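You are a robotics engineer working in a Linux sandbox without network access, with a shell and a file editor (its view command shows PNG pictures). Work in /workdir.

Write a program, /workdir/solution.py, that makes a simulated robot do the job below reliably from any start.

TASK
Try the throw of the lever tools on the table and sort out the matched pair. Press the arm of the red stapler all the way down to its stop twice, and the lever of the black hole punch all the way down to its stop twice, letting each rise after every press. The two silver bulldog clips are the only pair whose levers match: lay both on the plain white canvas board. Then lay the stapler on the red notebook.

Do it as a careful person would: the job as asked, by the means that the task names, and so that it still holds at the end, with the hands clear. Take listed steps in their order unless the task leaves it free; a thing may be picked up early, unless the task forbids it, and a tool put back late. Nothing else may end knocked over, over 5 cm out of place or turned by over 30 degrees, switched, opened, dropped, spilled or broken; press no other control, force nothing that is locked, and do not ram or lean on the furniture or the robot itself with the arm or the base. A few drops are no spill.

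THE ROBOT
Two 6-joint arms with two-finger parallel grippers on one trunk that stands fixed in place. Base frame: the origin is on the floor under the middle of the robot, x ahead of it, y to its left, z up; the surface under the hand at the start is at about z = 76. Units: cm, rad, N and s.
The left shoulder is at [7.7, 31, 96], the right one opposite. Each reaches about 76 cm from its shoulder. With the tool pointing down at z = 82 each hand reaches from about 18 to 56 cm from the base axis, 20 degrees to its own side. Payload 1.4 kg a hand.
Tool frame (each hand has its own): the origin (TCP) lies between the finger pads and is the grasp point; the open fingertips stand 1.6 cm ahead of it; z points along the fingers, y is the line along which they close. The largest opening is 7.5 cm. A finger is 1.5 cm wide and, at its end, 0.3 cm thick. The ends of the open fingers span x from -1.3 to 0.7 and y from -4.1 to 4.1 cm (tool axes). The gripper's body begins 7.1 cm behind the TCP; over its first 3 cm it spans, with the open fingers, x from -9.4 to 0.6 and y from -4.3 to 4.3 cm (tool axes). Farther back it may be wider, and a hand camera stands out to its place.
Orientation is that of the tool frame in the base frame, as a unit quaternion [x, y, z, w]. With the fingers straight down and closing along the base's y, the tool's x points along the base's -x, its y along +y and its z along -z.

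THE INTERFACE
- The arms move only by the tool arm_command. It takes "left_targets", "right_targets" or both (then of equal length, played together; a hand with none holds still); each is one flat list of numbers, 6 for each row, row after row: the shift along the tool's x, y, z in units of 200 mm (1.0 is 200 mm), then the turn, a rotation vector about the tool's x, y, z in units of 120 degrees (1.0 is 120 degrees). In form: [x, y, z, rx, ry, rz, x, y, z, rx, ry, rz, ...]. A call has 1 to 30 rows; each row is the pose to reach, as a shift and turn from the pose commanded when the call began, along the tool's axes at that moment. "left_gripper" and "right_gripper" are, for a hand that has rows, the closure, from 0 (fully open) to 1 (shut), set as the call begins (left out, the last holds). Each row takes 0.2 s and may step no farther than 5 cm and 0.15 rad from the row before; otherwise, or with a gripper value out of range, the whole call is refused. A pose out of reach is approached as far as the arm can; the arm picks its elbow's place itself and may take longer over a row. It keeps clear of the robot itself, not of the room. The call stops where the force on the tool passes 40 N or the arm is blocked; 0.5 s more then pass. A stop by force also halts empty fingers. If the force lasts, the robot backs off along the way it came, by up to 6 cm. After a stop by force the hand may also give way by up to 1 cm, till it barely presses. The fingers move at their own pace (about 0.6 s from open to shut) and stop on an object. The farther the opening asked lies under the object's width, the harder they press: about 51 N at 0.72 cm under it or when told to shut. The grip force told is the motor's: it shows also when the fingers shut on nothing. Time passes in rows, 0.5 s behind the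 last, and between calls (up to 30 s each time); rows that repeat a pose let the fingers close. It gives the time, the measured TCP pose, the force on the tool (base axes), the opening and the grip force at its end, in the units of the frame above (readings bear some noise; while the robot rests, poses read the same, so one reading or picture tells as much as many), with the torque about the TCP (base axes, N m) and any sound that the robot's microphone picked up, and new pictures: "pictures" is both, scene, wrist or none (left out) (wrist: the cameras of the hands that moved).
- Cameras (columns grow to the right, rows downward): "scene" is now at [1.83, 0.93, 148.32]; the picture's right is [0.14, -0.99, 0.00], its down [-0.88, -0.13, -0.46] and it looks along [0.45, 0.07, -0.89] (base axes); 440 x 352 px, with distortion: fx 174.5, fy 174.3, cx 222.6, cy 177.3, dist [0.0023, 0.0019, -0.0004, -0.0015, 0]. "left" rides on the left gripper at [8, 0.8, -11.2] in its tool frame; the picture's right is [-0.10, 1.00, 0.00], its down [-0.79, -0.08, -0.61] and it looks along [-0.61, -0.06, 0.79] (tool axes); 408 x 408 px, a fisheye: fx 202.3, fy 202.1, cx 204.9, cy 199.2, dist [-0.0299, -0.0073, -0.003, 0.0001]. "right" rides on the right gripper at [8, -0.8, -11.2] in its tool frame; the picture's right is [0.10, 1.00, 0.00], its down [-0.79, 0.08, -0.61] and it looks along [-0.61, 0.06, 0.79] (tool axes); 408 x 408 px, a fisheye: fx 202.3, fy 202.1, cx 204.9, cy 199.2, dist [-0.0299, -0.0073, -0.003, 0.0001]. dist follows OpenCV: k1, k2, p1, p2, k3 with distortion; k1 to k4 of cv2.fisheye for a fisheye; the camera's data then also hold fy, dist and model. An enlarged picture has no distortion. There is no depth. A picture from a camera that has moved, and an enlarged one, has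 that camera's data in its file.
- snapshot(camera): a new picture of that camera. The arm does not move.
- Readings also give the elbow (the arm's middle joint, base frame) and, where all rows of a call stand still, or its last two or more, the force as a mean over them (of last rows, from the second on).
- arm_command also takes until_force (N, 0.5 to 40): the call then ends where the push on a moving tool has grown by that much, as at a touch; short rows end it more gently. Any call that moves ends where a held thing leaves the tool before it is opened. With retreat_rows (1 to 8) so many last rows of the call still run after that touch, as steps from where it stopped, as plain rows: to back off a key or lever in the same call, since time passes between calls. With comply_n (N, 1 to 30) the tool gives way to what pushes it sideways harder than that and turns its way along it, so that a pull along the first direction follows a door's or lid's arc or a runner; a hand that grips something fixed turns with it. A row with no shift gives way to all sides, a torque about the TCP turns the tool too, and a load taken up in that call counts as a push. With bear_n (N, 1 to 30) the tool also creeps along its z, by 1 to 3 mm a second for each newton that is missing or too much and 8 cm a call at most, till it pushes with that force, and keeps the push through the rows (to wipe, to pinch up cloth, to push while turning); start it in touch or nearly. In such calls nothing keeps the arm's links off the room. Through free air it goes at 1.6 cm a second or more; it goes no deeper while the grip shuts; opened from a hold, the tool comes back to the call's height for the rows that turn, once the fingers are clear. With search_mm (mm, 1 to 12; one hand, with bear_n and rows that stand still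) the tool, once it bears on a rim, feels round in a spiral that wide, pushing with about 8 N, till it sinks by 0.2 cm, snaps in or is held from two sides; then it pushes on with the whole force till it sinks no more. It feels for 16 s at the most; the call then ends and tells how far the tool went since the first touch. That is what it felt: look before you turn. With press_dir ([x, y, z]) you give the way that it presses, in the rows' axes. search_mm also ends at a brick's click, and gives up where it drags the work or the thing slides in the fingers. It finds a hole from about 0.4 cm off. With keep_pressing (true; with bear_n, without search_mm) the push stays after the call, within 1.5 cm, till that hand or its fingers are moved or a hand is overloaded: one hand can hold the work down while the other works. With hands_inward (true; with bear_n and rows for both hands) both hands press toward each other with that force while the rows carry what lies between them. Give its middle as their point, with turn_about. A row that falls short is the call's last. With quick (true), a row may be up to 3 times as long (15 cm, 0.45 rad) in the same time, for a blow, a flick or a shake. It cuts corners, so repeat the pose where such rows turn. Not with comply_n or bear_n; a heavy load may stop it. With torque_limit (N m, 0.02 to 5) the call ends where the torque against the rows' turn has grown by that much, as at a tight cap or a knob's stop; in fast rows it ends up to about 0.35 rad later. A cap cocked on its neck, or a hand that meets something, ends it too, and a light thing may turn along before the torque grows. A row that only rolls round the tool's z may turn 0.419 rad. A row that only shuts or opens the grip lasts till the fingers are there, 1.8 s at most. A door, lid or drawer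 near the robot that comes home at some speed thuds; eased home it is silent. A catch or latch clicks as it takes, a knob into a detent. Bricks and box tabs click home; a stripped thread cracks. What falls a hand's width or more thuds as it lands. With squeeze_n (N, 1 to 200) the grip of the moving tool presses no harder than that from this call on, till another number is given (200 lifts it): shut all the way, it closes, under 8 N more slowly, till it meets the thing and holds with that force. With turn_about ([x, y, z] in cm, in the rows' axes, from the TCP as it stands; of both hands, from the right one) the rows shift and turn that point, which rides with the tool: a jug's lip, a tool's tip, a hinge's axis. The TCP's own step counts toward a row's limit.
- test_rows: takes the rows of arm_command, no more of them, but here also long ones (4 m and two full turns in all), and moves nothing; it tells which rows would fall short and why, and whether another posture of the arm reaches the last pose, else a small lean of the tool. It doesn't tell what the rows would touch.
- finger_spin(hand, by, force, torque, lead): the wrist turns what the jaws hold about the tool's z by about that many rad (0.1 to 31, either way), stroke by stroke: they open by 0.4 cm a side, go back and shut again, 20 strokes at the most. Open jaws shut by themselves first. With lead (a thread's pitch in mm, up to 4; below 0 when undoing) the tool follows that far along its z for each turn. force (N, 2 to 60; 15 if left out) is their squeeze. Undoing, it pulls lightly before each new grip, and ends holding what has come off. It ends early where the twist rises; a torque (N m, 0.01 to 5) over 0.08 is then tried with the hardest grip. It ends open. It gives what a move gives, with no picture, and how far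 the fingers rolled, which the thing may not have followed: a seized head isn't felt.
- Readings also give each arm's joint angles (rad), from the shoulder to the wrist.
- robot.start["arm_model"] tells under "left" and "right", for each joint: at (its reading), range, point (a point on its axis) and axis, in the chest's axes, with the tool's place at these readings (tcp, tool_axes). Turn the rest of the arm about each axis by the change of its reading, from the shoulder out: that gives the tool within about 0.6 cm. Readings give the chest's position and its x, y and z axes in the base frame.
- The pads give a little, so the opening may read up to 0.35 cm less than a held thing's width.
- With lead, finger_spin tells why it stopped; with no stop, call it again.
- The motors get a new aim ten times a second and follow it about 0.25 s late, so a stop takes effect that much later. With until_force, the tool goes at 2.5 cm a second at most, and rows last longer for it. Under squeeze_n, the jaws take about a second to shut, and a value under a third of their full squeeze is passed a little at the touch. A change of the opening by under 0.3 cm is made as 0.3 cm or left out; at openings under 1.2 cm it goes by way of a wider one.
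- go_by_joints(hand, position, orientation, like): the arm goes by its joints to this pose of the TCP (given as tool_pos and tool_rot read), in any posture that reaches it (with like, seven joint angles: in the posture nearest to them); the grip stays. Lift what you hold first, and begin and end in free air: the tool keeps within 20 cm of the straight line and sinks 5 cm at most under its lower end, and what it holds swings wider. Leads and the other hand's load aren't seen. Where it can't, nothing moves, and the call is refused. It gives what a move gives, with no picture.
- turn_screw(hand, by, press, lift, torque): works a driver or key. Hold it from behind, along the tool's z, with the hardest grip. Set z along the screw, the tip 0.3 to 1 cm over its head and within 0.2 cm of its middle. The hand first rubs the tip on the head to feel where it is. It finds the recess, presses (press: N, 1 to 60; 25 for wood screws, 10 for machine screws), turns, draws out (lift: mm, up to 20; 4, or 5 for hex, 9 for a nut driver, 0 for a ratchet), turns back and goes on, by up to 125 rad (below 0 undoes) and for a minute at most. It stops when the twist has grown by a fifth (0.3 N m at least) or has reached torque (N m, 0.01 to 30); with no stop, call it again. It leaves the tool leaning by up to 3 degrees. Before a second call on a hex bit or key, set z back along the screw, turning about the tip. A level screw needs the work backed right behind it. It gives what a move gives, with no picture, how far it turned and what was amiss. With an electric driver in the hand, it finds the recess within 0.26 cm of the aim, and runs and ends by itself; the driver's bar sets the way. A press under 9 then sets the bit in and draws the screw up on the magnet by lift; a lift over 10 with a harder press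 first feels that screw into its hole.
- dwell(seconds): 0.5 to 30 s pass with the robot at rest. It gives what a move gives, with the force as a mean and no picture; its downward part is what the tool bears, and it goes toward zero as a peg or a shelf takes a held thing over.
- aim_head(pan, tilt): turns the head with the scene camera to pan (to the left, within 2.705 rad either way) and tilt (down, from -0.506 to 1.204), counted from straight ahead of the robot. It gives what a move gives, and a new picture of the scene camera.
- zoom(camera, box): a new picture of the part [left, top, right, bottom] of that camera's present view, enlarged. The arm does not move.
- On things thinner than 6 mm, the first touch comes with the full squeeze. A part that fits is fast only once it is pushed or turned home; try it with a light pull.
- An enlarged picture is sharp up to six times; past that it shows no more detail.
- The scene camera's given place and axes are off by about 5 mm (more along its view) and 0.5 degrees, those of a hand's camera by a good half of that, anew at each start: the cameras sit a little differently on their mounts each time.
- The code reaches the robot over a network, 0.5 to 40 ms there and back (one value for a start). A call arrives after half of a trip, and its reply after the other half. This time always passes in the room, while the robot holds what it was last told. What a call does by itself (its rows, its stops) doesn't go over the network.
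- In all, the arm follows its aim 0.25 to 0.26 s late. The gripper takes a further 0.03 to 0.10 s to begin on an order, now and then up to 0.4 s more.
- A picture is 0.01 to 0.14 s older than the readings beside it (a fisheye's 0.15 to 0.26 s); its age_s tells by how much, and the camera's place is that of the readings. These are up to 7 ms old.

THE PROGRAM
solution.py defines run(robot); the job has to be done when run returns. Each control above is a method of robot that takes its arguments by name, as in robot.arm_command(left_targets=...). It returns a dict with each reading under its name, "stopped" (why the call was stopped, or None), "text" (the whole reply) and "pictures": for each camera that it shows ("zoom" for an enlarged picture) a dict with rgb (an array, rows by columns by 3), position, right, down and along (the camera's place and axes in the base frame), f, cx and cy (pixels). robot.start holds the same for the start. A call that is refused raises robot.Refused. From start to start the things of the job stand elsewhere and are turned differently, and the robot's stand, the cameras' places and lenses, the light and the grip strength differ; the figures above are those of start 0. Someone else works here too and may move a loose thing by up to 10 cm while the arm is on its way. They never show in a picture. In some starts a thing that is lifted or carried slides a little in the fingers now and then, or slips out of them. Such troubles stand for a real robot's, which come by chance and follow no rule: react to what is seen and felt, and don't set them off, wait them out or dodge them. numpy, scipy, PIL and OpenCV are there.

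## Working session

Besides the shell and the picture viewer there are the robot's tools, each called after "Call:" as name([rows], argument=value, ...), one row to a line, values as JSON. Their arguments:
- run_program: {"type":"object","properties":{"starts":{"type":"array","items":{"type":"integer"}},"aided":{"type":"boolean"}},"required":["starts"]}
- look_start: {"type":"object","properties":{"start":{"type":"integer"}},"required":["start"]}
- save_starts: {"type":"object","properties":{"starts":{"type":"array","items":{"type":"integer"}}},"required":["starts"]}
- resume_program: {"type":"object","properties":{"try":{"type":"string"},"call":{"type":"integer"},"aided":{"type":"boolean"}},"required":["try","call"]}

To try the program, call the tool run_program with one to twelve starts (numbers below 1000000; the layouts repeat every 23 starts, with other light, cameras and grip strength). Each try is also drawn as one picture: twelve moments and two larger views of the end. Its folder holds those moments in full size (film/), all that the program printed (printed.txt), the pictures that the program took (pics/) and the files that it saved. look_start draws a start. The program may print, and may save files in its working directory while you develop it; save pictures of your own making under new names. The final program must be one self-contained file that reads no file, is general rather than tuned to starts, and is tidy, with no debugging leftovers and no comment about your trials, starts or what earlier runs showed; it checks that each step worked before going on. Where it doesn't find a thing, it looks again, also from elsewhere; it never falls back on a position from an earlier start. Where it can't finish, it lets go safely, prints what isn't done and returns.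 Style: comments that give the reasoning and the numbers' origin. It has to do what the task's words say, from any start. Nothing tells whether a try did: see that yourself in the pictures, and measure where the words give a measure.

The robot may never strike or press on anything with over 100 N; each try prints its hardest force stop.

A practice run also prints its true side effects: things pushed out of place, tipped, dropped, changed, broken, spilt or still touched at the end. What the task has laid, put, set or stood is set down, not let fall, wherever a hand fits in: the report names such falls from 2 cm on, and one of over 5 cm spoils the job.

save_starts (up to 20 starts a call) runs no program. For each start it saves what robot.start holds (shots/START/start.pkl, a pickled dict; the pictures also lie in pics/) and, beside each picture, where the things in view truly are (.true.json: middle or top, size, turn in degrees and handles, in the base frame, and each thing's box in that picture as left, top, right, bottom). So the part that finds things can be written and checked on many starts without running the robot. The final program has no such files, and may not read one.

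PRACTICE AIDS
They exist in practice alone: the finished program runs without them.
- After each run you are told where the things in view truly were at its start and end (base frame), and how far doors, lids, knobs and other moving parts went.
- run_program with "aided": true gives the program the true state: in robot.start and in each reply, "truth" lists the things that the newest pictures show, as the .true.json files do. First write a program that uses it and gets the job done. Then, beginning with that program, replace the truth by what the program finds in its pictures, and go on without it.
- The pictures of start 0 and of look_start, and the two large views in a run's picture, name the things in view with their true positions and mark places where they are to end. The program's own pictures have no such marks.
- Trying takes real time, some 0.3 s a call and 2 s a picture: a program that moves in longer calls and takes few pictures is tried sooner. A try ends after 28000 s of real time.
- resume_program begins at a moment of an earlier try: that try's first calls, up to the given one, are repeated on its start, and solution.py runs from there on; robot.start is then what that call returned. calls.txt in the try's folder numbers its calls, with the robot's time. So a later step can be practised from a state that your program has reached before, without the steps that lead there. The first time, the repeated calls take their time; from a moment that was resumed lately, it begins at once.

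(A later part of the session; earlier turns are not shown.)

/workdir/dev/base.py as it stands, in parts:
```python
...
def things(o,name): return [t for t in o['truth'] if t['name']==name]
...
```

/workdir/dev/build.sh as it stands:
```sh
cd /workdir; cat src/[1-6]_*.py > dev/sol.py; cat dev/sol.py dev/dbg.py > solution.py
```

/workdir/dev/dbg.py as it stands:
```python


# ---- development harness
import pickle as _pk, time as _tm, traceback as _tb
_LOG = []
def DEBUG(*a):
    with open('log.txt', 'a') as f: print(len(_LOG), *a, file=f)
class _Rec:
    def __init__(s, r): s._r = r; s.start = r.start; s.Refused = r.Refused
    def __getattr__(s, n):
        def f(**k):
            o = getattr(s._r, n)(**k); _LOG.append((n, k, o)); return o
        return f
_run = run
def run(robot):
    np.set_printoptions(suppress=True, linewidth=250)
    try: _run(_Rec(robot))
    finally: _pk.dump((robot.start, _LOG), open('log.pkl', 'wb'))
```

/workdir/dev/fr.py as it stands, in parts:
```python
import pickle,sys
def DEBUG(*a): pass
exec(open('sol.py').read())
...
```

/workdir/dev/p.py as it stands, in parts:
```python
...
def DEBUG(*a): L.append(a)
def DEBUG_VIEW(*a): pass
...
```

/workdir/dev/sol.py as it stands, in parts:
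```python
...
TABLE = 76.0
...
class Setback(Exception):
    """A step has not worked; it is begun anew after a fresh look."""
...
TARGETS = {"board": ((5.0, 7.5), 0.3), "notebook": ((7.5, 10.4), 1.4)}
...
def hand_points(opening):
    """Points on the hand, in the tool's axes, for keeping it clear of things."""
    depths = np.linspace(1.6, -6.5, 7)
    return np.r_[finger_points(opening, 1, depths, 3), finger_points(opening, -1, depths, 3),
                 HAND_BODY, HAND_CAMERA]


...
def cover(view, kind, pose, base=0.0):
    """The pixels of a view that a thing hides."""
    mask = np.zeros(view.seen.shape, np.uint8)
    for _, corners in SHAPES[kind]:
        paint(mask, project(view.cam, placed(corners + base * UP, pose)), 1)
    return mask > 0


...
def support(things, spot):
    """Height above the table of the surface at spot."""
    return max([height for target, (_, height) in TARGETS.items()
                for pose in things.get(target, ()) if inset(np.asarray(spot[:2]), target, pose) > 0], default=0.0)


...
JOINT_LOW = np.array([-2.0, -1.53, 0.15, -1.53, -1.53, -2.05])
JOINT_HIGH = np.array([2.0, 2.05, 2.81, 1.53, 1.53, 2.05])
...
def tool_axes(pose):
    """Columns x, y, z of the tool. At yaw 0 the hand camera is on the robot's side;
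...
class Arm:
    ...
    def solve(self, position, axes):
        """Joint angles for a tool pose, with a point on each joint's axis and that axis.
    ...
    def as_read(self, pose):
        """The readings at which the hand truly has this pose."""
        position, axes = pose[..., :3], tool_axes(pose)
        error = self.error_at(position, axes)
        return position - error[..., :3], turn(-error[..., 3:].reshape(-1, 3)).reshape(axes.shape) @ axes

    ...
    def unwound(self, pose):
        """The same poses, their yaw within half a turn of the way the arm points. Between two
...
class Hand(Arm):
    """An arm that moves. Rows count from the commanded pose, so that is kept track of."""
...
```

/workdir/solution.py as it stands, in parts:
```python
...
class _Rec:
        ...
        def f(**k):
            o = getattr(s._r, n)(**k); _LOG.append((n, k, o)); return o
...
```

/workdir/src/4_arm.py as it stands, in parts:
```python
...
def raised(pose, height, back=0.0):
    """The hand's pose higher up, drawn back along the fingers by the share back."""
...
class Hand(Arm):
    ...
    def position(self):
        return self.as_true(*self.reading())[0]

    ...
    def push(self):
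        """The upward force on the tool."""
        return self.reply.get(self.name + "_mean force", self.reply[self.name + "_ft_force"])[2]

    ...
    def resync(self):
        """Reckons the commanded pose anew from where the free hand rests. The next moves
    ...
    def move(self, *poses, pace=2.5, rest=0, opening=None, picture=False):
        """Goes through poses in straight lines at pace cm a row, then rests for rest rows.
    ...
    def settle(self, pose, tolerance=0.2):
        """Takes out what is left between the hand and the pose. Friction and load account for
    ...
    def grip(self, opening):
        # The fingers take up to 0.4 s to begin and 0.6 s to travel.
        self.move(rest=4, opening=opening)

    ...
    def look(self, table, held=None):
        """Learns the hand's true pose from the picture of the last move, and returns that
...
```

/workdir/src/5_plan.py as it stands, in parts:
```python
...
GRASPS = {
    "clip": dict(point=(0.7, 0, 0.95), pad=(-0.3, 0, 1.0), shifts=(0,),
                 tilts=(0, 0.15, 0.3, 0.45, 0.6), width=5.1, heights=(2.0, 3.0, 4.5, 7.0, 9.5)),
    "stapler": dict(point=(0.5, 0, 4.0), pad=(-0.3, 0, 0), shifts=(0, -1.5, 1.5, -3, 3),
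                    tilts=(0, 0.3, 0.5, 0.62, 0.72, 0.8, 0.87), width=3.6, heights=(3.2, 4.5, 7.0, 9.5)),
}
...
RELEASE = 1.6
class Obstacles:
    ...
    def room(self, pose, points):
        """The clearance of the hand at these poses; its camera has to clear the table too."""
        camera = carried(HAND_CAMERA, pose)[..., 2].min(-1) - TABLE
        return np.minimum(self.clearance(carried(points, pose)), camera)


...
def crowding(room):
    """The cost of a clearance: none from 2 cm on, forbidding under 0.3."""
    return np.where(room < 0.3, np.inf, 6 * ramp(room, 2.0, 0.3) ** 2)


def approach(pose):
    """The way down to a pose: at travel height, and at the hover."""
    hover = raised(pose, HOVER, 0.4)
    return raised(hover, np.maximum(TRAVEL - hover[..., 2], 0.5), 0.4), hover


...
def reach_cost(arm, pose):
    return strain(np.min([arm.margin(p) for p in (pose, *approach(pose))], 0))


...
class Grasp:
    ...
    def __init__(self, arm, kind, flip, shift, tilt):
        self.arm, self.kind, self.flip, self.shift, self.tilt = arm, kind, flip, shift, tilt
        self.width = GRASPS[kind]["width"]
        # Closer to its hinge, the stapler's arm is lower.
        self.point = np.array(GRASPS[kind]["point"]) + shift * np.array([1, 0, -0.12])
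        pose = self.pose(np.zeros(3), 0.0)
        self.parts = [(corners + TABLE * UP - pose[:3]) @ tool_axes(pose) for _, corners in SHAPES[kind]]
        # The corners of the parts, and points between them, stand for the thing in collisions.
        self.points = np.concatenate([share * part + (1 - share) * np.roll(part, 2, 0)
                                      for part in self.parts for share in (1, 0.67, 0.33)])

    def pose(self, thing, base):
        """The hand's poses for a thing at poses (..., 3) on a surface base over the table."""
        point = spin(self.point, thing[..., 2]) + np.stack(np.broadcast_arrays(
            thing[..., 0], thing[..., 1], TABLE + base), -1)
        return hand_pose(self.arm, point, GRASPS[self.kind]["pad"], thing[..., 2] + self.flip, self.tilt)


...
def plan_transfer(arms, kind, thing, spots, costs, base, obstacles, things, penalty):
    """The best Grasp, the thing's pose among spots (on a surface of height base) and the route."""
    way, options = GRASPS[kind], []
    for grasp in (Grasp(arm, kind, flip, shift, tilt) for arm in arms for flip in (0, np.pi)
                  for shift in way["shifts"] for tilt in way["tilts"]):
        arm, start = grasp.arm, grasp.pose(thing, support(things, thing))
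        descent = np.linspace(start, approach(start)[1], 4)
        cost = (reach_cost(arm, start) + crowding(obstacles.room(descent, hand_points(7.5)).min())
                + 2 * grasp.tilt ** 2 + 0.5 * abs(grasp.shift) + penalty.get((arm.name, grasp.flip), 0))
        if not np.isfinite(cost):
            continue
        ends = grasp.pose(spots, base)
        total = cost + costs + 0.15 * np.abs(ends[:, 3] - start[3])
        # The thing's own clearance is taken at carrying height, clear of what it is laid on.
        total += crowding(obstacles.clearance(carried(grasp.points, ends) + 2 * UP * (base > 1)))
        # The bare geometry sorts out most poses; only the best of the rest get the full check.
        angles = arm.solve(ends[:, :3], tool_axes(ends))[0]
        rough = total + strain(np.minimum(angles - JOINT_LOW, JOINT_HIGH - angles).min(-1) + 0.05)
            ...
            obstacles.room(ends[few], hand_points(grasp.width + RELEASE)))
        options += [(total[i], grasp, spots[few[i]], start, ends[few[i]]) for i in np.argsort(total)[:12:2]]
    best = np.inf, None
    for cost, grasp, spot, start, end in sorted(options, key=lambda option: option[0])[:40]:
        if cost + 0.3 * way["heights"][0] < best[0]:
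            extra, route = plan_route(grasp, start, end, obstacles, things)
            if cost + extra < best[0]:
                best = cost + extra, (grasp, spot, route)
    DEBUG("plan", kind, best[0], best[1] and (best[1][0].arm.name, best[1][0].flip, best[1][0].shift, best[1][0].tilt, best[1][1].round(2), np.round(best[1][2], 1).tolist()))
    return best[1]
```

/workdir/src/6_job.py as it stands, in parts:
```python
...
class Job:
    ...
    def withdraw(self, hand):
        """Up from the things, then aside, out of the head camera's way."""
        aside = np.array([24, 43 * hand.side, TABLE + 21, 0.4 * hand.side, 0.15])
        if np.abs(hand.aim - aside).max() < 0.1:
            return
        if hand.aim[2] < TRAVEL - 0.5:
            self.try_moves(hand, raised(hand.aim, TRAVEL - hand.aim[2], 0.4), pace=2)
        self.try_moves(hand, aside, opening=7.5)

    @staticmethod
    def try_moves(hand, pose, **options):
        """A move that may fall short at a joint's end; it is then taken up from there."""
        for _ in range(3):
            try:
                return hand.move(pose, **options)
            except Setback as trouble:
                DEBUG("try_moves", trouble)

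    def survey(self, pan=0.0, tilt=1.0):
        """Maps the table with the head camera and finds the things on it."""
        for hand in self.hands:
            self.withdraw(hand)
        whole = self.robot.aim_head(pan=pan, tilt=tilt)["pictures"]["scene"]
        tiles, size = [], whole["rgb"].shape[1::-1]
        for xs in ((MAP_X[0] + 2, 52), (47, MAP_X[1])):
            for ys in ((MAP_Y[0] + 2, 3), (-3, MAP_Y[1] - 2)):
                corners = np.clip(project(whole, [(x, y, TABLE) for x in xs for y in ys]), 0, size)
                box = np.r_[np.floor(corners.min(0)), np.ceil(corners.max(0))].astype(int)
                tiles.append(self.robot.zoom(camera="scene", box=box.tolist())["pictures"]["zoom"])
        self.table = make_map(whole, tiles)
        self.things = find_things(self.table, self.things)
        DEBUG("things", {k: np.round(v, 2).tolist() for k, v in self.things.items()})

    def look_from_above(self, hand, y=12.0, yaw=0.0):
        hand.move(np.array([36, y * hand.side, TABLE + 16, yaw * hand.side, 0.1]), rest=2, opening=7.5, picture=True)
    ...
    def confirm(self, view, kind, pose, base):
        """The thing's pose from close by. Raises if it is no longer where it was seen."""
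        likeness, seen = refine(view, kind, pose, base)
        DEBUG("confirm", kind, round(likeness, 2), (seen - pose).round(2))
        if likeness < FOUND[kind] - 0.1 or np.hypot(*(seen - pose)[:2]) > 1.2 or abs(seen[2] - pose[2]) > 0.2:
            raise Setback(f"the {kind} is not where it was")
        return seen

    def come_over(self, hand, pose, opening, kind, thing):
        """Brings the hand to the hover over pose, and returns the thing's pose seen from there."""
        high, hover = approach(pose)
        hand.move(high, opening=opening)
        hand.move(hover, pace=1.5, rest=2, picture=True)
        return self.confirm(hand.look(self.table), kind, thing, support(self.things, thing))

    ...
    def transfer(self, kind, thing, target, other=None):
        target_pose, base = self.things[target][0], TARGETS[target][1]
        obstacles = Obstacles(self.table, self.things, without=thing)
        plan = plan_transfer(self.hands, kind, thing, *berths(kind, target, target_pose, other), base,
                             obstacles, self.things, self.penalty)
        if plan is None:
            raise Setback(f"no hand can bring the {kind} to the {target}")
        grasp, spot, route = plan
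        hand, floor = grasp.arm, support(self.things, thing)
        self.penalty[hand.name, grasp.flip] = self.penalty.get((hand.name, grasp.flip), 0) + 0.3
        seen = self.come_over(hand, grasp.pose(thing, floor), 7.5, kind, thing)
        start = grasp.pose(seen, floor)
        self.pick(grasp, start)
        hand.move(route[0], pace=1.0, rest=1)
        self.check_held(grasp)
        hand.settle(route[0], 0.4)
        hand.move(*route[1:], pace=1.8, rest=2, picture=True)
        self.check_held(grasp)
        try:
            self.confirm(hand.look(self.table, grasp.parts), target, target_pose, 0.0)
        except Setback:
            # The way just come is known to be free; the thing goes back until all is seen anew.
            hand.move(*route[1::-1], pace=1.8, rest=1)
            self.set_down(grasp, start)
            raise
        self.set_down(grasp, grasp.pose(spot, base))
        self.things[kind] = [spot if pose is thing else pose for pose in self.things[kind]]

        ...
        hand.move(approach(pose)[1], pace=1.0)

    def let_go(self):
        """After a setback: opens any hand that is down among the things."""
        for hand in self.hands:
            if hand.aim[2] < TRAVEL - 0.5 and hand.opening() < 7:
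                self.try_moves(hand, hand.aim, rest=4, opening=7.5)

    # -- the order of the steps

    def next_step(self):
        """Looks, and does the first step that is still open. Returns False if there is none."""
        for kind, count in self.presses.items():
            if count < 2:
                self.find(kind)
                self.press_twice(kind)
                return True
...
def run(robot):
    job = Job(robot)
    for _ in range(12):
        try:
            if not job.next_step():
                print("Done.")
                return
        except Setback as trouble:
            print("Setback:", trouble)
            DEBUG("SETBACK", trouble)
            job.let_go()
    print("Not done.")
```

View /workdir/dev/a.png

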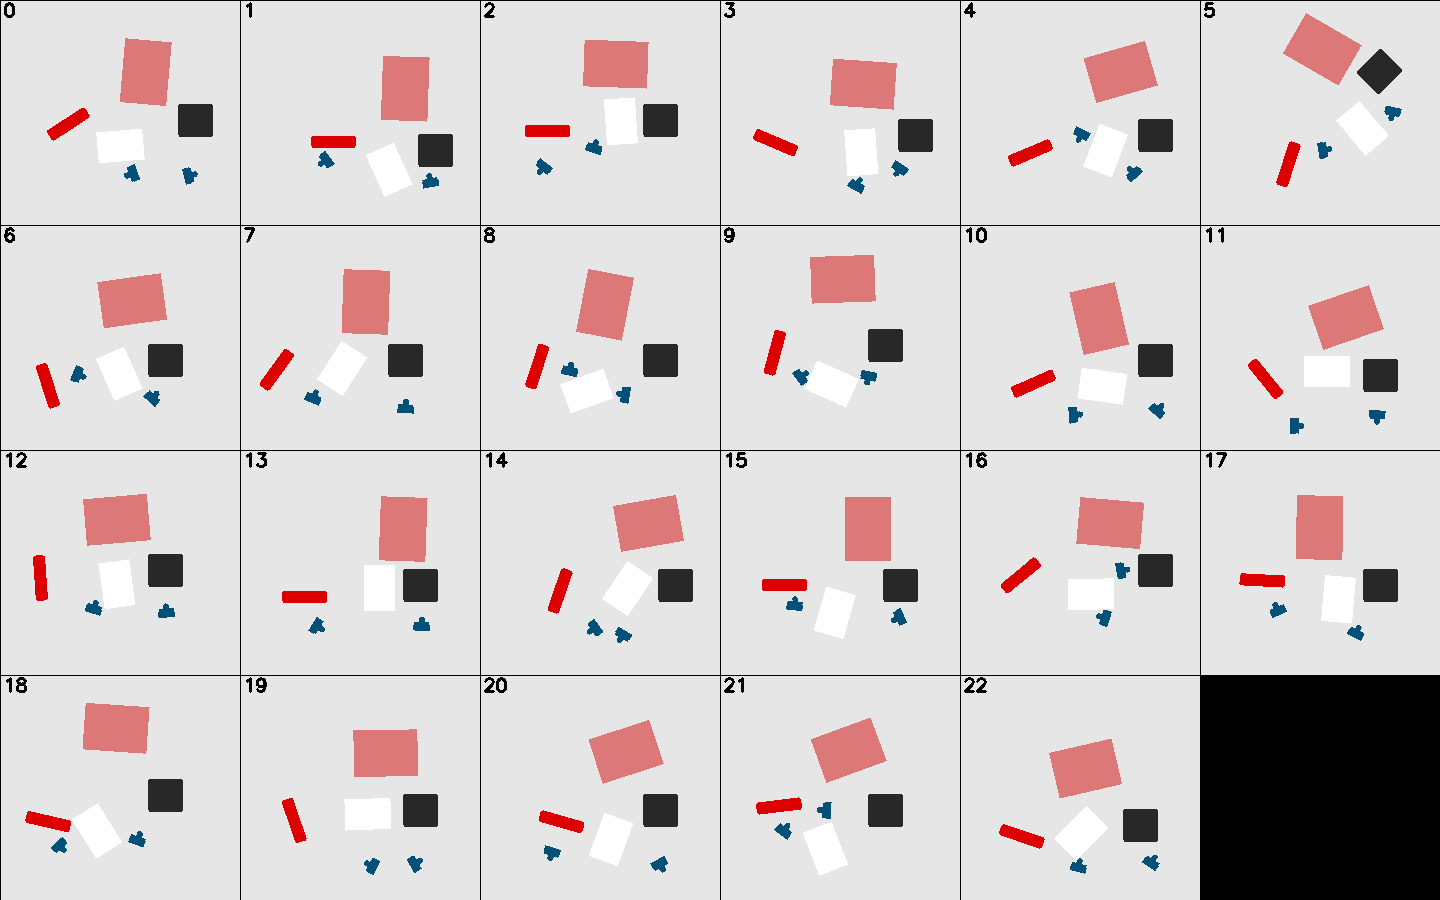

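```bash
cd /workdir; python - <<'E'
p='src/5_plan.py'; s=open(p).read()
s=s.replace('''tilts=(0, 0.15, 0.3, 0.45, 0.6), width=5.1, heights=(2.0, 3.0, 4.5, 7.0, 9.5)),''','''tilts=(0, 0.15, 0.3, 0.45, 0.6), width=5.1, heights=(2.2, 3.2, 4.5, 7.0, 9.5)),''')
s=s.replace("heights=(3.2, 4.5, 7.0, 9.5)),","heights=(4.0, 4.6, 7.0, 9.5)),")
s=s.replace('''        cost = (reach_cost(arm, start) + crowding(obstacles.room(descent, hand_points(7.5)).min())
                + 2 * grasp.tilt ** 2 + 0.5 * abs(grasp.shift) + penalty.get((arm.name, grasp.flip), 0))
''','''        # Wide open, the fingers forgive most; next to another thing they come in narrower.
        cost, grasp.opening = min((crowding(obstacles.room(descent, hand_points(opening)).min()) + extra, opening)
                                  for opening, extra in ((7.5, 0), (grasp.width + 1.6, 0.7), (grasp.width + 1.0, 2)))
        cost = (cost + reach_cost(arm, start) + 2 * grasp.tilt ** 2 + 0.5 * abs(grasp.shift)
                + penalty.get((arm.name, grasp.flip), 0))
''')
s=s.replace('''        self.width = GRASPS[kind]["width"]
''','''        self.width, self.opening = GRASPS[kind]["width"], 7.5
''')
s=s.replace("best[1][0].tilt, best","best[1][0].tilt, best[1][0].opening, best")
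open(p,'w').write(s)

p='src/6_job.py'; s=open(p).read()
a=s.index('        seen = self.come_over(hand, grasp.pose(thing, floor), 7.5'); b=s.index('    # -- the order of the steps')
s=s[:a]+'''        seen = self.come_over(hand, grasp.pose(thing, floor), grasp.opening, kind, thing)
        start = grasp.pose(seen, floor)
        self.pick(grasp, start)
        lifted, middle, over = raised(start, route[0][2] - start[2]), *route[1:]
        try:
            hand.move(lifted, pace=1.0, rest=1)
            hand.settle(lifted, 0.4)
            hand.move(middle, over, pace=1.8, rest=2, picture=True)
            self.check_held(grasp)
            self.confirm(hand.look(self.table, grasp.parts), target, target_pose, 0.0)
            self.set_down(grasp, grasp.pose(spot, base))
        except Setback:
            # The way just come is known to be free; the thing goes back until all is seen anew.
            if self.holds(grasp):
                if np.hypot(*(hand.aim - over)[:2]) < np.hypot(*(middle - over)[:2]):
                    self.try_moves(hand, middle, pace=1.8)
                self.try_moves(hand, lifted, pace=1.8, rest=1)
                self.set_down(grasp, start)
            raise
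        self.things[kind] = [spot if pose is thing else pose for pose in self.things[kind]]

    def pick(self, grasp, pose):
        hand = grasp.arm
        # The last correction sideways is made before the fingers are beside the thing.
        near = raised(pose, 2.2, 0.4)
        hand.move(near, pace=1.0, rest=1)
        hand.settle(near, 0.25)
        hand.move(pose, pace=0.7, rest=1)
        hand.settle(pose, 0.3)
        hand.grip(0)
        DEBUG("gripped", hand.opening())
        if not self.holds(grasp):
            hand.grip(grasp.opening)
            raise Setback(f"the fingers didn't get the {grasp.kind} squarely")

    @staticmethod
    def holds(grasp):
        return abs(grasp.arm.opening() - grasp.width) < 0.7

    def check_held(self, grasp):
        if not self.holds(grasp):
            raise Setback(f"the {grasp.kind} has slipped out")

    def set_down(self, grasp, pose):
        """The thing may have slid down in the fingers, so the hand goes down by feel. Friction
        alone reads up to 3.5 N; it takes about 15 N to work the stapler by this grip."""
        hand = grasp.arm
        hand.settle(raised(pose, hand.aim[2] - pose[2]), 0.3)
        for height in np.arange(hand.aim[2] - pose[2] - 0.5, -1.6, -0.5):
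            hand.move(raised(pose, height), pace=0.6, rest=2)
            if hand.push() > 4.5 or (height < 0 and hand.position()[2] < pose[2]):
                break
        self.check_held(grasp)
        hand.grip(grasp.width + RELEASE)
        hand.move(approach(pose)[1], pace=1.0)

'''+s[b:]
s=s.replace('''        self.try_moves(hand, aside, opening=7.5)
''','''        self.try_moves(hand, aside, rest=1, opening=7.5)
        hand.resync()
        hand.parked = True
''')
s=s.replace('''        if np.abs(hand.aim - aside).max() < 0.1:
            return
''','''        if np.abs(hand.aim - aside).max() < 2.5:
            return
''').replace("        hand.parked = True\n","")
s=s.replace('''        DEBUG("confirm", kind, round(likeness, 2), (seen - pose).round(2))
''','''        DEBUG("confirm", kind, round(likeness, 2), (seen - pose).round(2))
        DEBUG_VIEW(view, [(kind, pose, base), (kind, seen, base)])
''')
s=s.replace('''        DEBUG("things", {k: np.round(v, 2).tolist() for k, v in self.things.items()})
''','''        DEBUG("things", {k: np.round(v, 2).tolist() for k, v in self.things.items()})
        DEBUG_VIEW(self.table, [(k, p, 0 if k in TARGETS else support(self.things, p)) for k, v in self.things.items() for p in v])
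''')
s=s.replace("            job.let_go()\n","")
open(p,'w').write(s)
p='dev/dbg.py'; s=open(p).read()
s=s.replace("class _Rec:",'''def DEBUG_VIEW(V, items):
    im = (np.clip(V.colours * [180, 140, 100], 0, 255) * (.55 + .45 * V.seen[..., None])).astype(np.uint8)[..., ::-1].copy()
    for i, (k, p, b) in enumerate(items):
        cv2.drawContours(im, cv2.findContours(cover(V, k, p, b).astype(np.uint8), 0, 2)[0], -1, (255, 0, 0) if len(items) == 2 and i == 0 else (0, 255, 0), 1)
    cv2.imwrite('v%03d.jpg' % len(_LOG), im)
class _Rec:''')
open(p,'w').write(s)
E
sed -i 's/def DEBUG(\*a): pass/def DEBUG(*a): pass\ndef DEBUG_VIEW(*a): pass/' dev/fr.py
sh dev/build.sh; cd dev; python p.py 1 5 9 12 15 18 20
```

```text
1 l0.0 r0.0 | c1.3 r f3 s0 t0.3 h2.2 in1.4 | c6.9 l f0 s0 t0.6 h2.2 in2.0 | c2.0 r f3 s0 t0.5 h4.0 in2.4 3s
5 l0.0 r0.5 | c1.0 r f0 s0 t0.3 h2.2 in2.0 | c1.3 r f0 s0 t0.15 h2.2 in2.2 | c9.4 r f3 s1.5 t0.87 h4.0 in0.3 3s
9 l0.0 r0.0 | c0.8 l f3 s0 t0 h2.2 in2.0 | c1.1 r f0 s0 t0.15 h2.2 in2.4 | c6.8 l f0 s-3 t0.87 h4.0 in0.5 2s
12 l0.0 r0.0 | c0.8 l f3 s0 t0 h2.2 in2.0 | c3.6 r f3 s0 t0.3 h3.2 in1.4 | c3.4 l f0 s0 t0.87 h4.0 in1.7 3s
15 l0.0 r0.0 | c1.0 l f3 s0 t0.3 h2.2 in2.0 | c4.3 l f0 s0 t0.6 h4.5 in2.2 | c2.8 r f0 s0 t0.8 h4.0 in2.6 3s
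18 l0.0 r0.0 | c2.9 l f0 s0 t0.6 h2.2 in2.0 | c1.0 l f3 s0 t0.15 h2.2 in2.2 | c14.0 l f0 s-1.5 t0.8 h4.0 in-0.4 3s
20 l0.0 r0.0 | c0.8 r f0 s0 t0 h2.2 in2.0 | c4.1 l f0 s0 t0.15 h4.5 in1.4 | c4.7 l f0 s0 t0.8 h4.0 in1.1 3s
```

Call:
run_program(starts=[1,5,18], aided=true)

```text
start 1: the program ran to its end; ended at 262 s after 174 calls; force stops 0; side effects: none; picture: runs/010_start1/film.png
truly, at the start (base frame, cm): stapler arm middle [40.9, 10.9, 80.2], turned to -0.0 degrees (shut 0.0, open 9.0); hole punch lever middle [36.9, -23.0, 81.8], turned to -0.0 degrees (shut 0.0, open 16.0); bulldog clip middle [34.4, 14.1, 76.8], turned -55.0 degrees; white canvas board middle [31.6, -7.6, 76.1], turned -66.0 degrees; bulldog clip middle [28.1, -21.2, 76.8], turned -169.0 degrees; stapler middle [40.9, 11.0, 77.7], turned -90.0 degrees; spare journal middle [58.6, -12.9, 76.7], turned -92.0 degrees; clip lever middle [26.9, -21.5, 77.3], turned to -31.0 degrees (shut -31.0, open 30.0); hole punch middle [38.0, -23.0, 78.0], turned -90.0 degrees; clip lever middle [35.1, 13.2, 77.3], turned to -31.0 degrees (shut -31.0, open 30.0); wide flat brush middle [54.7, -29.1, 76.7], turned 0.0 degrees; large white paint tube middle [52.8, 61.6, 77.3], turned -91.0 degrees; ribbon offcut middle [52.3, 22.1, 76.2], its own corners [[50.5, 23.8, 76.2], [52.8, 19.9, 76.2], [54.1, 20.5, 76.2], [51.8, 24.3, 76.2]], 100% lying open; large yellow paint tube middle [52.8, 68.4, 77.3], turned -90.0 degrees; white mixing dish middle [63.5, 42.0, 77.7], turned -90.0 degrees; nozzle cap middle [62.2, 61.4, 78.2], turned -91.0 degrees
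truly, at the end (base frame, cm): stapler arm middle [40.8, 10.8, 80.2], turned to -0.0 degrees (shut 0.0, open 9.0); hole punch lever middle [37.0, -23.0, 81.8], turned to -0.0 degrees (shut 0.0, open 16.0); bulldog clip middle [34.4, 14.1, 76.8], turned -55.0 degrees; white canvas board middle [31.6, -7.6, 76.1], turned -66.0 degrees; bulldog clip middle [28.1, -21.2, 76.8], turned -169.0 degrees; stapler middle [40.9, 10.9, 77.7], turned -90.0 degrees; spare journal middle [58.6, -12.9, 76.7], turned -92.0 degrees; clip lever middle [26.9, -21.5, 77.3], turned to -31.0 degrees (shut -31.0, open 30.0); hole punch middle [38.0, -23.0, 78.0], turned -90.0 degrees; wide flat brush middle [54.7, -29.1, 76.7], turned 0.0 degrees; clip lever middle [35.1, 13.2, 77.3], turned to -31.0 degrees (shut -31.0, open 30.0); wide flat brush bristles middle [66.2, -29.2, 76.6], turned to 0.1 degrees (shut -45.0, open 45.0); ribbon offcut middle [52.3, 22.1, 76.2], its own corners [[50.5, 23.8, 76.2], [52.8, 19.9, 76.2], [54.1, 20.5, 76.2], [51.8, 24.3, 76.2]], 100% lying open; large white paint tube middle [52.8, 61.6, 77.3], turned -91.0 degrees; white mixing dish middle [63.5, 42.0, 77.7], turned -90.0 degrees
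truly, parts that move: stapler arm turns from 0 (shut) to 9 (open) degrees: -0 at the start, -0 to 9 on the way, -0 at the end; hole punch lever turns from 0 (shut) to 16 (open) degrees: -0 at the start, -0 to 16 on the way, -0 at the end; clip lever turns from -31 (shut) to 30 (open) degrees: -31 at the start, -31 to -31 on the way, -31 at the end; clip lever turns from -31 (shut) to 30 (open) degrees: -31 at the start, -31 to -31 on the way, -31 at the end; wide flat brush bristles turns from -45 (shut) to 45 (open) degrees: 0.1 at the start, 0.1 to 0.1 on the way, 0.1 at the end
Setback: the right arm stopped: out of reach
Setback: the right arm stopped: out of reach
Setback: the right arm stopped: out of reach
Setback: the right arm stopped: out of reach
Setback: the right arm stopped: out of reach
Setback: the right arm stopped: out of reach
Setback: the right arm stopped: out of reach
Setback: the right arm stopped: out of reach
Setback: the right arm stopped: out of reach
Setback: the right arm stopped: out of reach
Not done.

start 5: the program ran to its end; ended at 323 s after 192 calls; force stops 2, the hardest at 43 N; side effects: none; picture: runs/010_start5/film.png
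truly, at the start (base frame, cm): stapler arm middle [33.2, 12.8, 80.1], turned to -0.0 degrees (shut 0.0, open 9.0); hole punch lever middle [63.6, -18.5, 81.8], turned to -0.0 degrees (shut 0.0, open 16.0); bulldog clip middle [38.2, 0.4, 76.8], turned 100.0 degrees; white canvas board middle [45.4, -12.0, 76.1], turned 130.0 degrees; bulldog clip middle [50.1, -21.9, 76.8], turned -12.0 degrees; stapler middle [33.4, 12.7, 77.6], turned 162.0 degrees; spare journal middle [71.7, 1.4, 76.7], turned 150.0 degrees; clip lever middle [38.0, 1.6, 77.3], turned to -31.0 degrees (shut -31.0, open 30.0); ribbon offcut middle [42.6, 24.4, 76.2], its own corners [[40.1, 24.3, 76.2], [44.5, 23.2, 76.2], [45.0, 24.5, 76.2], [40.7, 25.5, 76.2]], 100% lying open; large peach paint tube middle [52.8, 30.1, 77.4], turned -45.0 degrees; large pink paint tube middle [56.2, 26.1, 77.4], turned -37.0 degrees; white mixing dish middle [36.4, 46.3, 77.7], turned -45.0 degrees; tube cap middle [62.6, 28.4, 77.9], turned 145.0 degrees; hole punch middle [64.3, -17.7, 78.0], turned -45.0 degrees
truly, at the end (base frame, cm): stapler arm middle [33.3, 12.8, 80.1], turned to -0.0 degrees (shut 0.0, open 9.0); hole punch lever middle [63.8, -18.4, 81.8], turned to -0.0 degrees (shut 0.0, open 16.0); bulldog clip middle [47.6, -10.4, 77.1], turned 39.0 degrees; white canvas board middle [45.3, -11.9, 76.1], turned 130.0 degrees; bulldog clip middle [43.3, -14.2, 77.1], turned 39.0 degrees; stapler middle [33.4, 12.7, 77.6], turned 162.0 degrees; spare journal middle [71.7, 1.4, 76.7], turned 150.0 degrees; ribbon offcut middle [42.6, 24.4, 76.2], its own corners [[40.1, 24.3, 76.2], [44.5, 23.2, 76.2], [45.0, 24.5, 76.2], [40.7, 25.5, 76.2]], 100% lying open; white mixing dish middle [36.5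, 46.9, 77.7], turned -42.0 degrees; grey mixing dish middle [31.1, 53.7, 77.7], turned -45.0 degrees; large white paint tube middle [15.0, 52.6, 77.3], turned -46.0 degrees; nozzle cap middle [21.7, 59.1, 78.2], turned -46.0 degrees; large yellow paint tube middle [10.2, 57.4, 77.3], turned -45.0 degrees; green mixing dish middle [27.9, 64.0, 77.7], turned -45.0 degrees; nozzle cap middle [16.8, 64.1, 78.2], turned -45.0 degrees; brown board card middle [44.9, 54.8, 76.1], turned -53.0 degrees
truly, parts that move: stapler arm turns from 0 (shut) to 9 (open) degrees: -0 at the start, -0 to 9 on the way, -0 at the end; hole punch lever turns from 0 (shut) to 16 (open) degrees: -0 at the start, -0 to 16 on the way, -0 at the end; clip lever turns from -31 (shut) to 30 (open) degrees: -31 at the start, -31 to -31 on the way, -31 at the end; clip lever turns from -31 (shut) to 30 (open) degrees: -31 at the start, -31 to -31 on the way, -31 at the end; clip lever turns from -31 (shut) to 30 (open) degrees: -31 at the start, -31 to -31 on the way, -31 at the end; clip lever turns from -31 (shut) to 30 (open) degrees: -31 at the start, -31 to -31 on the way, -31 at the end; clip lever turns from -31 (shut) to 30 (open) degrees: -31 at the start, -31 to -31 on the way, -31 at the end; clip lever turns from -31 (shut) to 30 (open) degrees: -31 at the start, -31 to -31 on the way, -31 at the end
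Setback: the left arm stopped: stopped in row 2 (left hand): the force on the tool passed its limit at 43 N (the readings are from after the stop); the commanded pose is now the measured one
Setback: the clip is not where it was
Setback: the left arm stopped: stopped in row 2 (left hand): the force on the tool passed its limit at 43 N (the readings are from after the stop); the commanded pose is now the measured one
Setback: the clip is not where it was
Setback: the right arm stopped: out of reach
Setback: the right arm stopped: out of reach
Setback: the right arm stopped: out of reach
Setback: the right arm stopped: out of reach
Not done.

start 18: the program ran to its end; ended at 227 s after 139 calls; force stops 0; side effects: none; picture: runs/010_start18/film.png
truly, at the start (base frame, cm): stapler arm middle [39.3, 26.2, 80.1], turned to -0.0 degrees (shut 0.0, open 9.0); hole punch lever middle [46.9, -13.0, 81.8], turned to -0.0 degrees (shut 0.0, open 16.0); bulldog clip middle [30.8, 21.8, 76.8], turned 44.0 degrees; white canvas board middle [36.2, 9.9, 76.1], turned -58.0 degrees; bulldog clip middle [33.8, -3.9, 76.8], turned 160.0 degrees; stapler middle [39.3, 26.1, 77.6], turned 77.0 degrees; spare journal middle [70.4, 3.5, 76.7], turned 176.0 degrees; clip lever middle [31.7, 22.6, 77.3], turned to -31.0 degrees (shut -31.0, open 30.0); clip lever middle [32.7, -3.5, 77.3], turned to -31.0 degrees (shut -31.0, open 30.0); hole punch middle [48.0, -13.0, 78.0], turned -90.0 degrees; ribbon offcut middle [62.3, 32.1, 76.2], its own corners [[60.5, 33.8, 76.2], [62.9, 29.9, 76.2], [64.1, 30.4, 76.2], [61.8, 34.3, 76.2]], 100% lying open
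truly, at the end (base frame, cm): stapler arm middle [70.0, 8.9, 81.5], turned to -0.0 degrees (shut 0.0, open 9.0); hole punch lever middle [47.0, -13.0, 81.8], turned to -0.0 degrees (shut 0.0, open 16.0); bulldog clip middle [33.5, 8.7, 77.1], turned 34.0 degrees; white canvas board middle [36.2, 9.9, 76.1], turned -58.0 degrees; bulldog clip middle [38.8, 11.8, 77.1], turned -147.0 degrees; stapler middle [69.9, 9.0, 79.0], turned -32.0 degrees; spare journal middle [70.4, 3.5, 76.7], turned 176.0 degrees; clip lever middle [37.8, 11.2, 77.6], turned to -31.0 degrees (shut -31.0, open 30.0); clip lever middle [34.5, 9.3, 77.6], turned to -31.0 degrees (shut -31.0, open 30.0); hole punch middle [48.0, -13.0, 78.0], turned -90.0 degrees; ribbon offcut middle [62.3, 32.1, 76.2], its own corners [[60.5, 33.8, 76.2], [62.9, 29.9, 76.2], [64.1, 30.4, 76.2], [61.8, 34.3, 76.2]], 100% lying open
truly, parts that move: stapler arm turns from 0 (shut) to 9 (open) degrees: -0 at the start, -0 to 9 on the way, -0 at the end; hole punch lever turns from 0 (shut) to 16 (open) degrees: -0 at the start, -0 to 16 on the way, -0 at the end; clip lever turns from -31 (shut) to 30 (open) degrees: -31 at the start, -31 to -31 on the way, -31 at the end; clip lever turns from -31 (shut) to 30 (open) degrees: -31 at the start, -31 to -31 on the way, -31 at the end; wide flat brush bristles turns from -45 (shut) to 45 (open) degrees: 0.1 at the start, 0.1 to 0.1 on the way, 0.1 at the end; clip lever turns from -31 (shut) to 30 (open) degrees: -31 at the start, -31 to -31 on the way, -31 at the end; clip lever turns from -31 (shut) to 30 (open) degrees: -31 at the start, -31 to -31 on the way, -31 at the end; clip lever turns from -31 (shut) to 30 (open) degrees: -31 at the start, -31 to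 -31 on the way, -31 at the end
Done.
```

```bash
cd /workdir; grep -v " fit " runs/010_start1/log.txt | cut -c1-330 | awk '$1>=60' | head -14; echo; grep -v " fit " runs/010_start5/log.txt | cut -c1-300 | grep -B3 -E "SETBACK" | head -40; grep -E "plan|things" runs/010_start5/log.txt | cut -c1-250
```

```text
60 move right 111.0 [ 35.6  -22.23  86.7    1.57   0.  ] err [-0.15 -0.11 -0.02] F [-0.9, 1.6, -0.6] w 0.0 None  []
61 move right 111.8 [ 35.6  -22.23  88.5    1.57   0.  ] err [-0.19 -0.13 -0.01] F [-2.9, -1.1, -2.3] w 0.0 None  []
62 move right 116.9 [ 24.   -43.    97.    -0.4    0.15] err [0.07 0.11 0.14] F [0.4, 1.2, -2.1] w 7.48 None  []
67 things {'notebook': [[59.67, -12.1, 1.53]], 'board': [[32.63, -6.41, 1.99]], 'hole punch': [[39.0, -22.03, 0.0]], 'stapler': [[42.1, 12.03, 4.71]], 'clip': [[28.98, -20.07, 3.36], [35.41, 15.45, 5.31]]}
67 plan clip 0.9051469744613101 ('right', 3.141592653589793, 0, 0.3, 7.5, array([29.61, -7.75,  3.56]), [[27.7, -20.3, 80.0, 0.2, 0.3], [28.1, -14.3, 80.0, 0.3, 0.3], [28.4, -8.3, 80.0, 0.4, 0.3]])
68 move right 121.3 [ 26.44 -20.62  88.5    0.21   0.3 ] err [ 0.1  -0.07 -0.22] F [-1.6, -1.6, 0.6] w 7.48 None  []
69 move right 123.2 [ 27.19 -20.46  82.32   0.21   0.3 ] err [ 0.21 -0.09 -0.19] F [-0.8, 1.1, 2.3] w 7.48 None  []
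69 register right [-0.26  0.16 -0.26 -0.31 -0.25  0.28]
69 confirm clip 0.48 [-0.08 -0.12 -0.04]
70 move right 125.7 [ 27.38 -20.46  80.02   0.17   0.3 ] err [ 0.04 -0.1  -0.08] F [-0.4, 1.1, 2.0] w 7.48 None  []
71 move right 127.1 [ 27.64 -20.41  77.82   0.17   0.3 ] err [-0.09 -0.13  0.76] F [0.7, 0.7, 2.0] w 7.48 None  ["right hand out of reach, approached as far as the arm can: row 4 (row 4: the arm would meet the robot's body; short by 0.7 cm and 0.0 rad)"]
71 SETBACK the right arm stopped: out of reach
72 move right 128.6 [ 26.34 -20.77  88.5    0.19   0.3 ] err [-0.03  0.12 -0.03] F [0.0, -1.5, -2.9] w 7.48 None  []
73 move right 131.3 [ 24.   -43.    97.    -0.4    0.15] err [-0.34  0.13 -0.07] F [0.0, 1.5, -0.2] w 7.48 None  []

98 move left 176.9 [32.93 46.17 77.61  0.43  0.6 ] err [-0.36 -0.31  0.55] F [-8.7, -6.4, 15.8] w 7.47 None  []
99 move left 177.8 [32.93 46.17 77.61  0.43  0.6 ] err [-0.38 -0.15  0.44] F [-14.1, -12.4, 27.5] w 7.44 None  []
100 move left 178.7 [32.93 46.17 77.61  0.43  0.6 ] err [-0.55 -0.25  0.63] F [-1.8, -2.2, 6.0] w 7.5 stopped in row 2 (left hand): the force on the tool passed its limit at 43 N (the readings are from after the stop); the commanded pose is now the measured one  []
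100 SETBACK the left arm stopped: stopped in row 2 (left hand): the force on the tool passed its limit at 43 N (the readings are from after the stop); the commanded pose is now the measured one
--
109 move left 189.3 [32.41 44.72 82.11  0.43  0.6 ] err [-0.05  0.31  0.19] F [-0.6, 0.9, 2.6] w 7.5 None  []
109 register left [ 1.39 -0.35 -0.54 -1.24 -0.89 -0.05]
109 confirm clip 0.29 [-0.55  0.96  0.  ]
109 SETBACK the clip is not where it was
--
121 move left 205.4 [33.02 46.1  77.61  0.47  0.6 ] err [ 0.05 -0.12  0.45] F [-12.2, -9.3, 23.6] w 7.5 None  []
122 move left 206.3 [33.02 46.1  77.61  0.47  0.6 ] err [-0.03 -0.04  0.34] F [-12.8, -13.6, 30.3] w 7.47 None  []
123 move left 207.3 [33.02 46.1  77.61  0.47  0.6 ] err [ 0.01 -0.1   0.62] F [-1.4, -1.7, 8.3] w 7.5 stopped in row 2 (left hand): the force on the tool passed its limit at 43 N (the readings are from after the stop); the commanded pose is now the measured one  []
123 SETBACK the left arm stopped: stopped in row 2 (left hand): the force on the tool passed its limit at 43 N (the readings are from after the stop); the commanded pose is now the measured one
--
132 move left 218.2 [31.99 45.64 82.11  0.35  0.6 ] err [-0.17  0.05  0.2 ] F [0.0, 0.5, 2.1] w 7.5 None  []
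132 register left [ 1.45 -0.36 -0.55 -1.3  -0.85 -0.11]
132 confirm clip 0.46 [-0.58  1.6  -0.39]
132 SETBACK the clip is not where it was
--
163 plan stapler 7.900198675958894 ('right', 3.141592653589793, 3, 0.87, 7.5, array([70.79,  0.39,  3.66]), [[30.3, 13.9, 83.4, -0.3, 0.9], [49.0, 6.2, 83.4, 0.1, 0.9], [67.6, -1.4, 83.4, 0.5, 0.9]])
164 move right 272.1 [26.21 15.14 88.5  -0.3   0.87] err [-0.87  0.21  0.39] F [0.0, -10.4, -1.2] w 7.5 None  []
165 move right 273.4 [28.29 14.5  83.91 -0.3   0.87] err [-1.32  0.86  2.11] F [-0.5, 2.6, 0.1] w 7.5 None  ["right hand out of reach, approached as far as the arm can: row 4 (row 4: the arm would meet the robot's body; short by 2.2 cm and 0.017 rad)"]
165 SETBACK the right arm stopped: out of reach
--
172 plan stapler 8.200198675958893 ('right', 3.141592653589793, 3, 0.87, 7.5, array([70.79,  0.39,  3.66]), [[30.3, 13.9, 83.4, -0.3, 0.9], [49.0, 6.2, 83.4, 0.1, 0.9], [67.6, -1.4, 83.4, 0.5, 0.9]])
173 move right 288.9 [26.21 15.14 88.5  -0.3   0.87] err [-0.36 -0.15  0.08] F [-0.6, -12.5, -1.3] w 7.5 None  []
174 move right 290.0 [28.29 14.5  83.91 -0.3   0.87] err [-1.08  0.7   2.7 ] F [-0.2, 1.3, 1.8] w 7.5 None  ["right hand out of reach, approached as far as the arm can: row 3 (row 3: the arm would meet the robot's body; short by 0.8 cm and 0.0 rad)"]
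174 SETBACK the right arm stopped: out of reach
--
181 plan stapler 8.500198675958893 ('right', 3.141592653589793, 3, 0.87, 7.5, array([70.79,  0.39,  3.66]), [[30.3, 13.9, 83.4, -0.3, 0.9], [49.0, 6.2, 83.4, 0.1, 0.9], [67.6, -1.4, 83.4, 0.5, 0.9]])
182 move right 305.3 [26.21 15.14 88.5  -0.3   0.87] err [-0.67  0.03  0.43] F [0.5, -14.1, -1.4] w 7.5 None  []
183 move right 306.4 [28.29 14.5  83.91 -0.3   0.87] err [-1.44  0.65  2.  ] F [-0.6, 8.7, 1.6] w 7.5 None  ["right hand out of reach, approached as far as the arm can: row 3 (row 3: the arm would meet the robot's body; short by 0.6 cm and 0.0 rad)"]
183 SETBACK the right arm stopped: out of reach
--
190 plan stapler 8.800198675958892 ('right', 3.141592653589793, 3, 0.87, 7.5, array([70.79,  0.39,  3.66]), [[30.3, 13.9, 83.4, -0.3, 0.9], [49.0, 6.2, 83.4, 0.1, 0.9], [67.6, -1.4, 83.4, 0.5, 0.9]])
191 move right 321.7 [26.21 15.14 88.5  -0.3   0.87] err [-0.42  0.02  0.42] F [-0.7, -11.3, -1.6] w 7.5 None  []
192 move right 322.9 [28.29 14.5  83.91 -0.3   0.87] err [-1.33  0.52  1.92] F [-0.4, 6.6, 1.7] w 7.5 None  ["right hand out of reach, approached as far as the arm can: row 3 (row 3: the arm would meet the robot's body; short by 0.6 cm and 0.0 rad)"]
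192 SETBACK the right arm stopped: out of reach
7 things {'notebook': [[71.83, 1.17, 2.61]], 'board': [[45.67, -12.17, 2.26]], 'hole punch': [[64.6, -17.93, 0.79]], 'stapler': [[33.76, 12.8, 2.84]], 'clip': [[49.76, -22.04, -0.24], [33.66, 45.18, 0.43]]}
11 press plan left 1.5707963267948966 0.0
35 things {'notebook': [[71.83, 1.17, 2.61]], 'board': [[45.67, -12.17, 2.26]], 'hole punch': [[64.6, -17.93, 0.79]], 'stapler': [[33.86, 12.77, 2.84]], 'clip': [[49.73, -22.14, -0.24], [33.37, 45.41, 0.35]]}
35 press plan right 4.974188368183839 0.52
71 things {'notebook': [[71.83, 1.17, 2.61]], 'board': [[45.67, -12.17, 2.26]], 'hole punch': [[64.88, -17.93, 0.79]], 'stapler': [[33.86, 12.77, 2.84]], 'clip': [[49.73, -22.14, -0.24], [33.37, 45.41, 0.35]]}
71 plan clip 0.9798311594334599 ('right', 0, 0, 0.3, 7.5, array([ 43.13, -14.27,   6.98]), [[49.8, -22.2, 80.0, -0.2, 0.3], [46.5, -18.2, 80.0, 0.2, 0.3], [43.2, -14.2, 80.0, 0.7, 0.3]])
94 things {'notebook': [[71.83, 1.17, 2.61]], 'board': [[45.6, -12.09, 2.26]], 'hole punch': [[64.88, -17.93, 0.79]], 'stapler': [[33.86, 12.77, 2.84]], 'clip': [[43.35, -14.22, 6.98], [33.5, 45.33, 0.39]]}
94 plan clip 5.480405390222554 ('left', 0, 0, 0.6, 7.5, array([47.94, -7.55,  4.62]), [[33.4, 45.3, 82.1, 0.4, 0.6], [44.5, 20.0, 82.1, -0.6, 0.6], [48.0, -7.4, 82.1, -1.7, 0.6]])
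107 things {'notebook': [[71.83, 1.17, 2.61]], 'board': [[45.6, -12.09, 2.26]], 'hole punch': [[64.88, -17.93, 0.79]], 'stapler': [[33.86, 12.77, 2.84]], 'clip': [[43.35, -14.22, 6.98], [33.63, 45.28, 0.43]]}
107 plan clip 5.78628774316373 ('left', 0, 0, 0.6, 7.5, array([47.94, -7.55,  4.62]), [[33.5, 45.2, 82.1, 0.4, 0.6], [44.6, 20.0, 82.1, -0.6, 0.6], [48.0, -7.4, 82.1, -1.7, 0.6]])
116 things {'notebook': [[71.83, 1.17, 2.61]], 'board': [[45.6, -12.09, 2.26]], 'hole punch': [[64.88, -17.93, 0.79]], 'stapler': [[33.86, 12.77, 2.84]], 'clip': [[43.35, -14.22, 6.98], [33.63, 45.28, 0.43]]}
116 plan clip 6.08628774316373 ('left', 0, 0, 0.6, 7.5, array([47.94, -7.55,  4.62]), [[33.5, 45.2, 82.1, 0.4, 0.6], [44.6, 20.0, 82.1, -0.6, 0.6], [48.0, -7.4, 82.1, -1.7, 0.6]])
130 things {'notebook': [[71.83, 1.17, 2.61]], 'board': [[45.6, -12.09, 2.26]], 'hole punch': [[64.88, -17.93, 0.79]], 'stapler': [[33.86, 12.77, 2.84]], 'clip': [[43.35, -14.22, 6.98], [33.26, 46.1, 0.35]]}
130 plan clip 6.374523037281377 ('left', 0, 0, 0.6, 7.5, array([47.94, -7.55,  4.62]), [[33.2, 46.1, 82.1, 0.3, 0.6], [44.4, 20.4, 82.1, -0.7, 0.6], [48.0, -7.4, 82.1, -1.7, 0.6]])
139 things {'notebook': [[71.83, 1.17, 2.61]], 'board': [[45.6, -12.09, 2.26]], 'hole punch': [[64.88, -17.93, 0.79]], 'stapler': [[33.86, 12.77, 2.84]], 'clip': [[43.35, -14.22, 6.98], [38.6, 0.35, 1.71]]}
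139 plan clip 2.0959342454071495 ('right', 0, 0, 0.15, 7.5, array([ 47.99, -10.11,   6.98]), [[38.6, 0.6, 81.1, 1.7, 0.2], [43.4, -4.7, 81.1, 1.2, 0.2], [48.2, -9.9, 81.1, 0.7, 0.2]])
163 things {'notebook': [[71.83, 1.17, 2.61]], 'board': [[45.6, -12.09, 2.26]], 'hole punch': [[64.88, -17.93, 0.79]], 'stapler': [[33.86, 12.77, 2.84]], 'clip': [[43.35, -14.22, 6.98], [47.81, -10.52, 6.98]]}
163 plan stapler 7.900198675958894 ('right', 3.141592653589793, 3, 0.87, 7.5, array([70.79,  0.39,  3.66]), [[30.3, 13.9, 83.4, -0.3, 0.9], [49.0, 6.2, 83.4, 0.1, 0.9], [67.6, -1.4, 83.4, 0.5, 0.9]])
172 things {'notebook': [[71.83, 1.17, 2.61]], 'board': [[45.6, -12.09, 2.26]], 'hole punch': [[64.88, -17.93, 0.79]], 'stapler': [[33.86, 12.77, 2.84]], 'clip': [[43.35, -14.22, 6.98], [47.81, -10.52, 6.98]]}
172 plan stapler 8.200198675958893 ('right', 3.141592653589793, 3, 0.87, 7.5, array([70.79,  0.39,  3.66]), [[30.3, 13.9, 83.4, -0.3, 0.9], [49.0, 6.2, 83.4, 0.1, 0.9], [67.6, -1.4, 83.4, 0.5, 0.9]])
181 things {'notebook': [[71.83, 1.17, 2.61]], 'board': [[45.6, -12.09, 2.26]], 'hole punch': [[64.88, -17.93, 0.79]], 'stapler': [[33.86, 12.77, 2.84]], 'clip': [[43.35, -14.22, 6.98], [47.81, -10.52, 6.98]]}
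181 plan stapler 8.500198675958893 ('right', 3.141592653589793, 3, 0.87, 7.5, array([70.79,  0.39,  3.66]), [[30.3, 13.9, 83.4, -0.3, 0.9], [49.0, 6.2, 83.4, 0.1, 0.9], [67.6, -1.4, 83.4, 0.5, 0.9]])
190 things {'notebook': [[71.83, 1.17, 2.61]], 'board': [[45.6, -12.09, 2.26]], 'hole punch': [[64.88, -17.93, 0.79]], 'stapler': [[33.86, 12.77, 2.84]], 'clip': [[43.35, -14.22, 6.98], [47.81, -10.52, 6.98]]}
190 plan stapler 8.800198675958892 ('right', 3.141592653589793, 3, 0.87, 7.5, array([70.79,  0.39,  3.66]), [[30.3, 13.9, 83.4, -0.3, 0.9], [49.0, 6.2, 83.4, 0.1, 0.9], [67.6, -1.4, 83.4, 0.5, 0.9]])
```

```bash
cd /workdir; cat dev/sol.py > solution.py; cat >> solution.py <<'E'

import pickle
def DEBUG(*a): pass
def run(robot):
    rng=np.random.default_rng(0); out=[]
    hands=[Hand(n,robot) for n in('left','right')]
    for h in hands:
        h.move(np.array([24, 43 * h.side, TABLE + 21, 0.4 * h.side, 0.15]),rest=1)
    for h in hands:
        n=0
        while n<450:
            pose=h.unwound([rng.uniform(17,36),rng.uniform(-38,38),rng.uniform(77,90),rng.uniform(-3.14,3.14),rng.uniform(0,.87)])
            a=h.solve(pose[:3],tool_axes(pose))[0]
            if np.minimum(a-JOINT_LOW,JOINT_HIGH-a).min()<0.04: continue
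            n+=1
            path=np.array([(h.aim+raised(pose,12))/2,raised(pose,12),pose])
            (p,ax),(o,f)=h.as_read(path),h.command
            rows=np.c_[(p-o)@f/20,Rotation.from_matrix(f.T@ax).as_rotvec()/np.radians(120)]
            try: r=robot.test_rows(**{h.name+'_targets':rows.ravel().tolist()})
            except robot.Refused as e: r={'text':'REFUSED '+str(e)}
            out.append((h.name,pose,r))
    pickle.dump((robot.start,out),open('probe.pkl','wb'))
E
```

```text
(no output)
```

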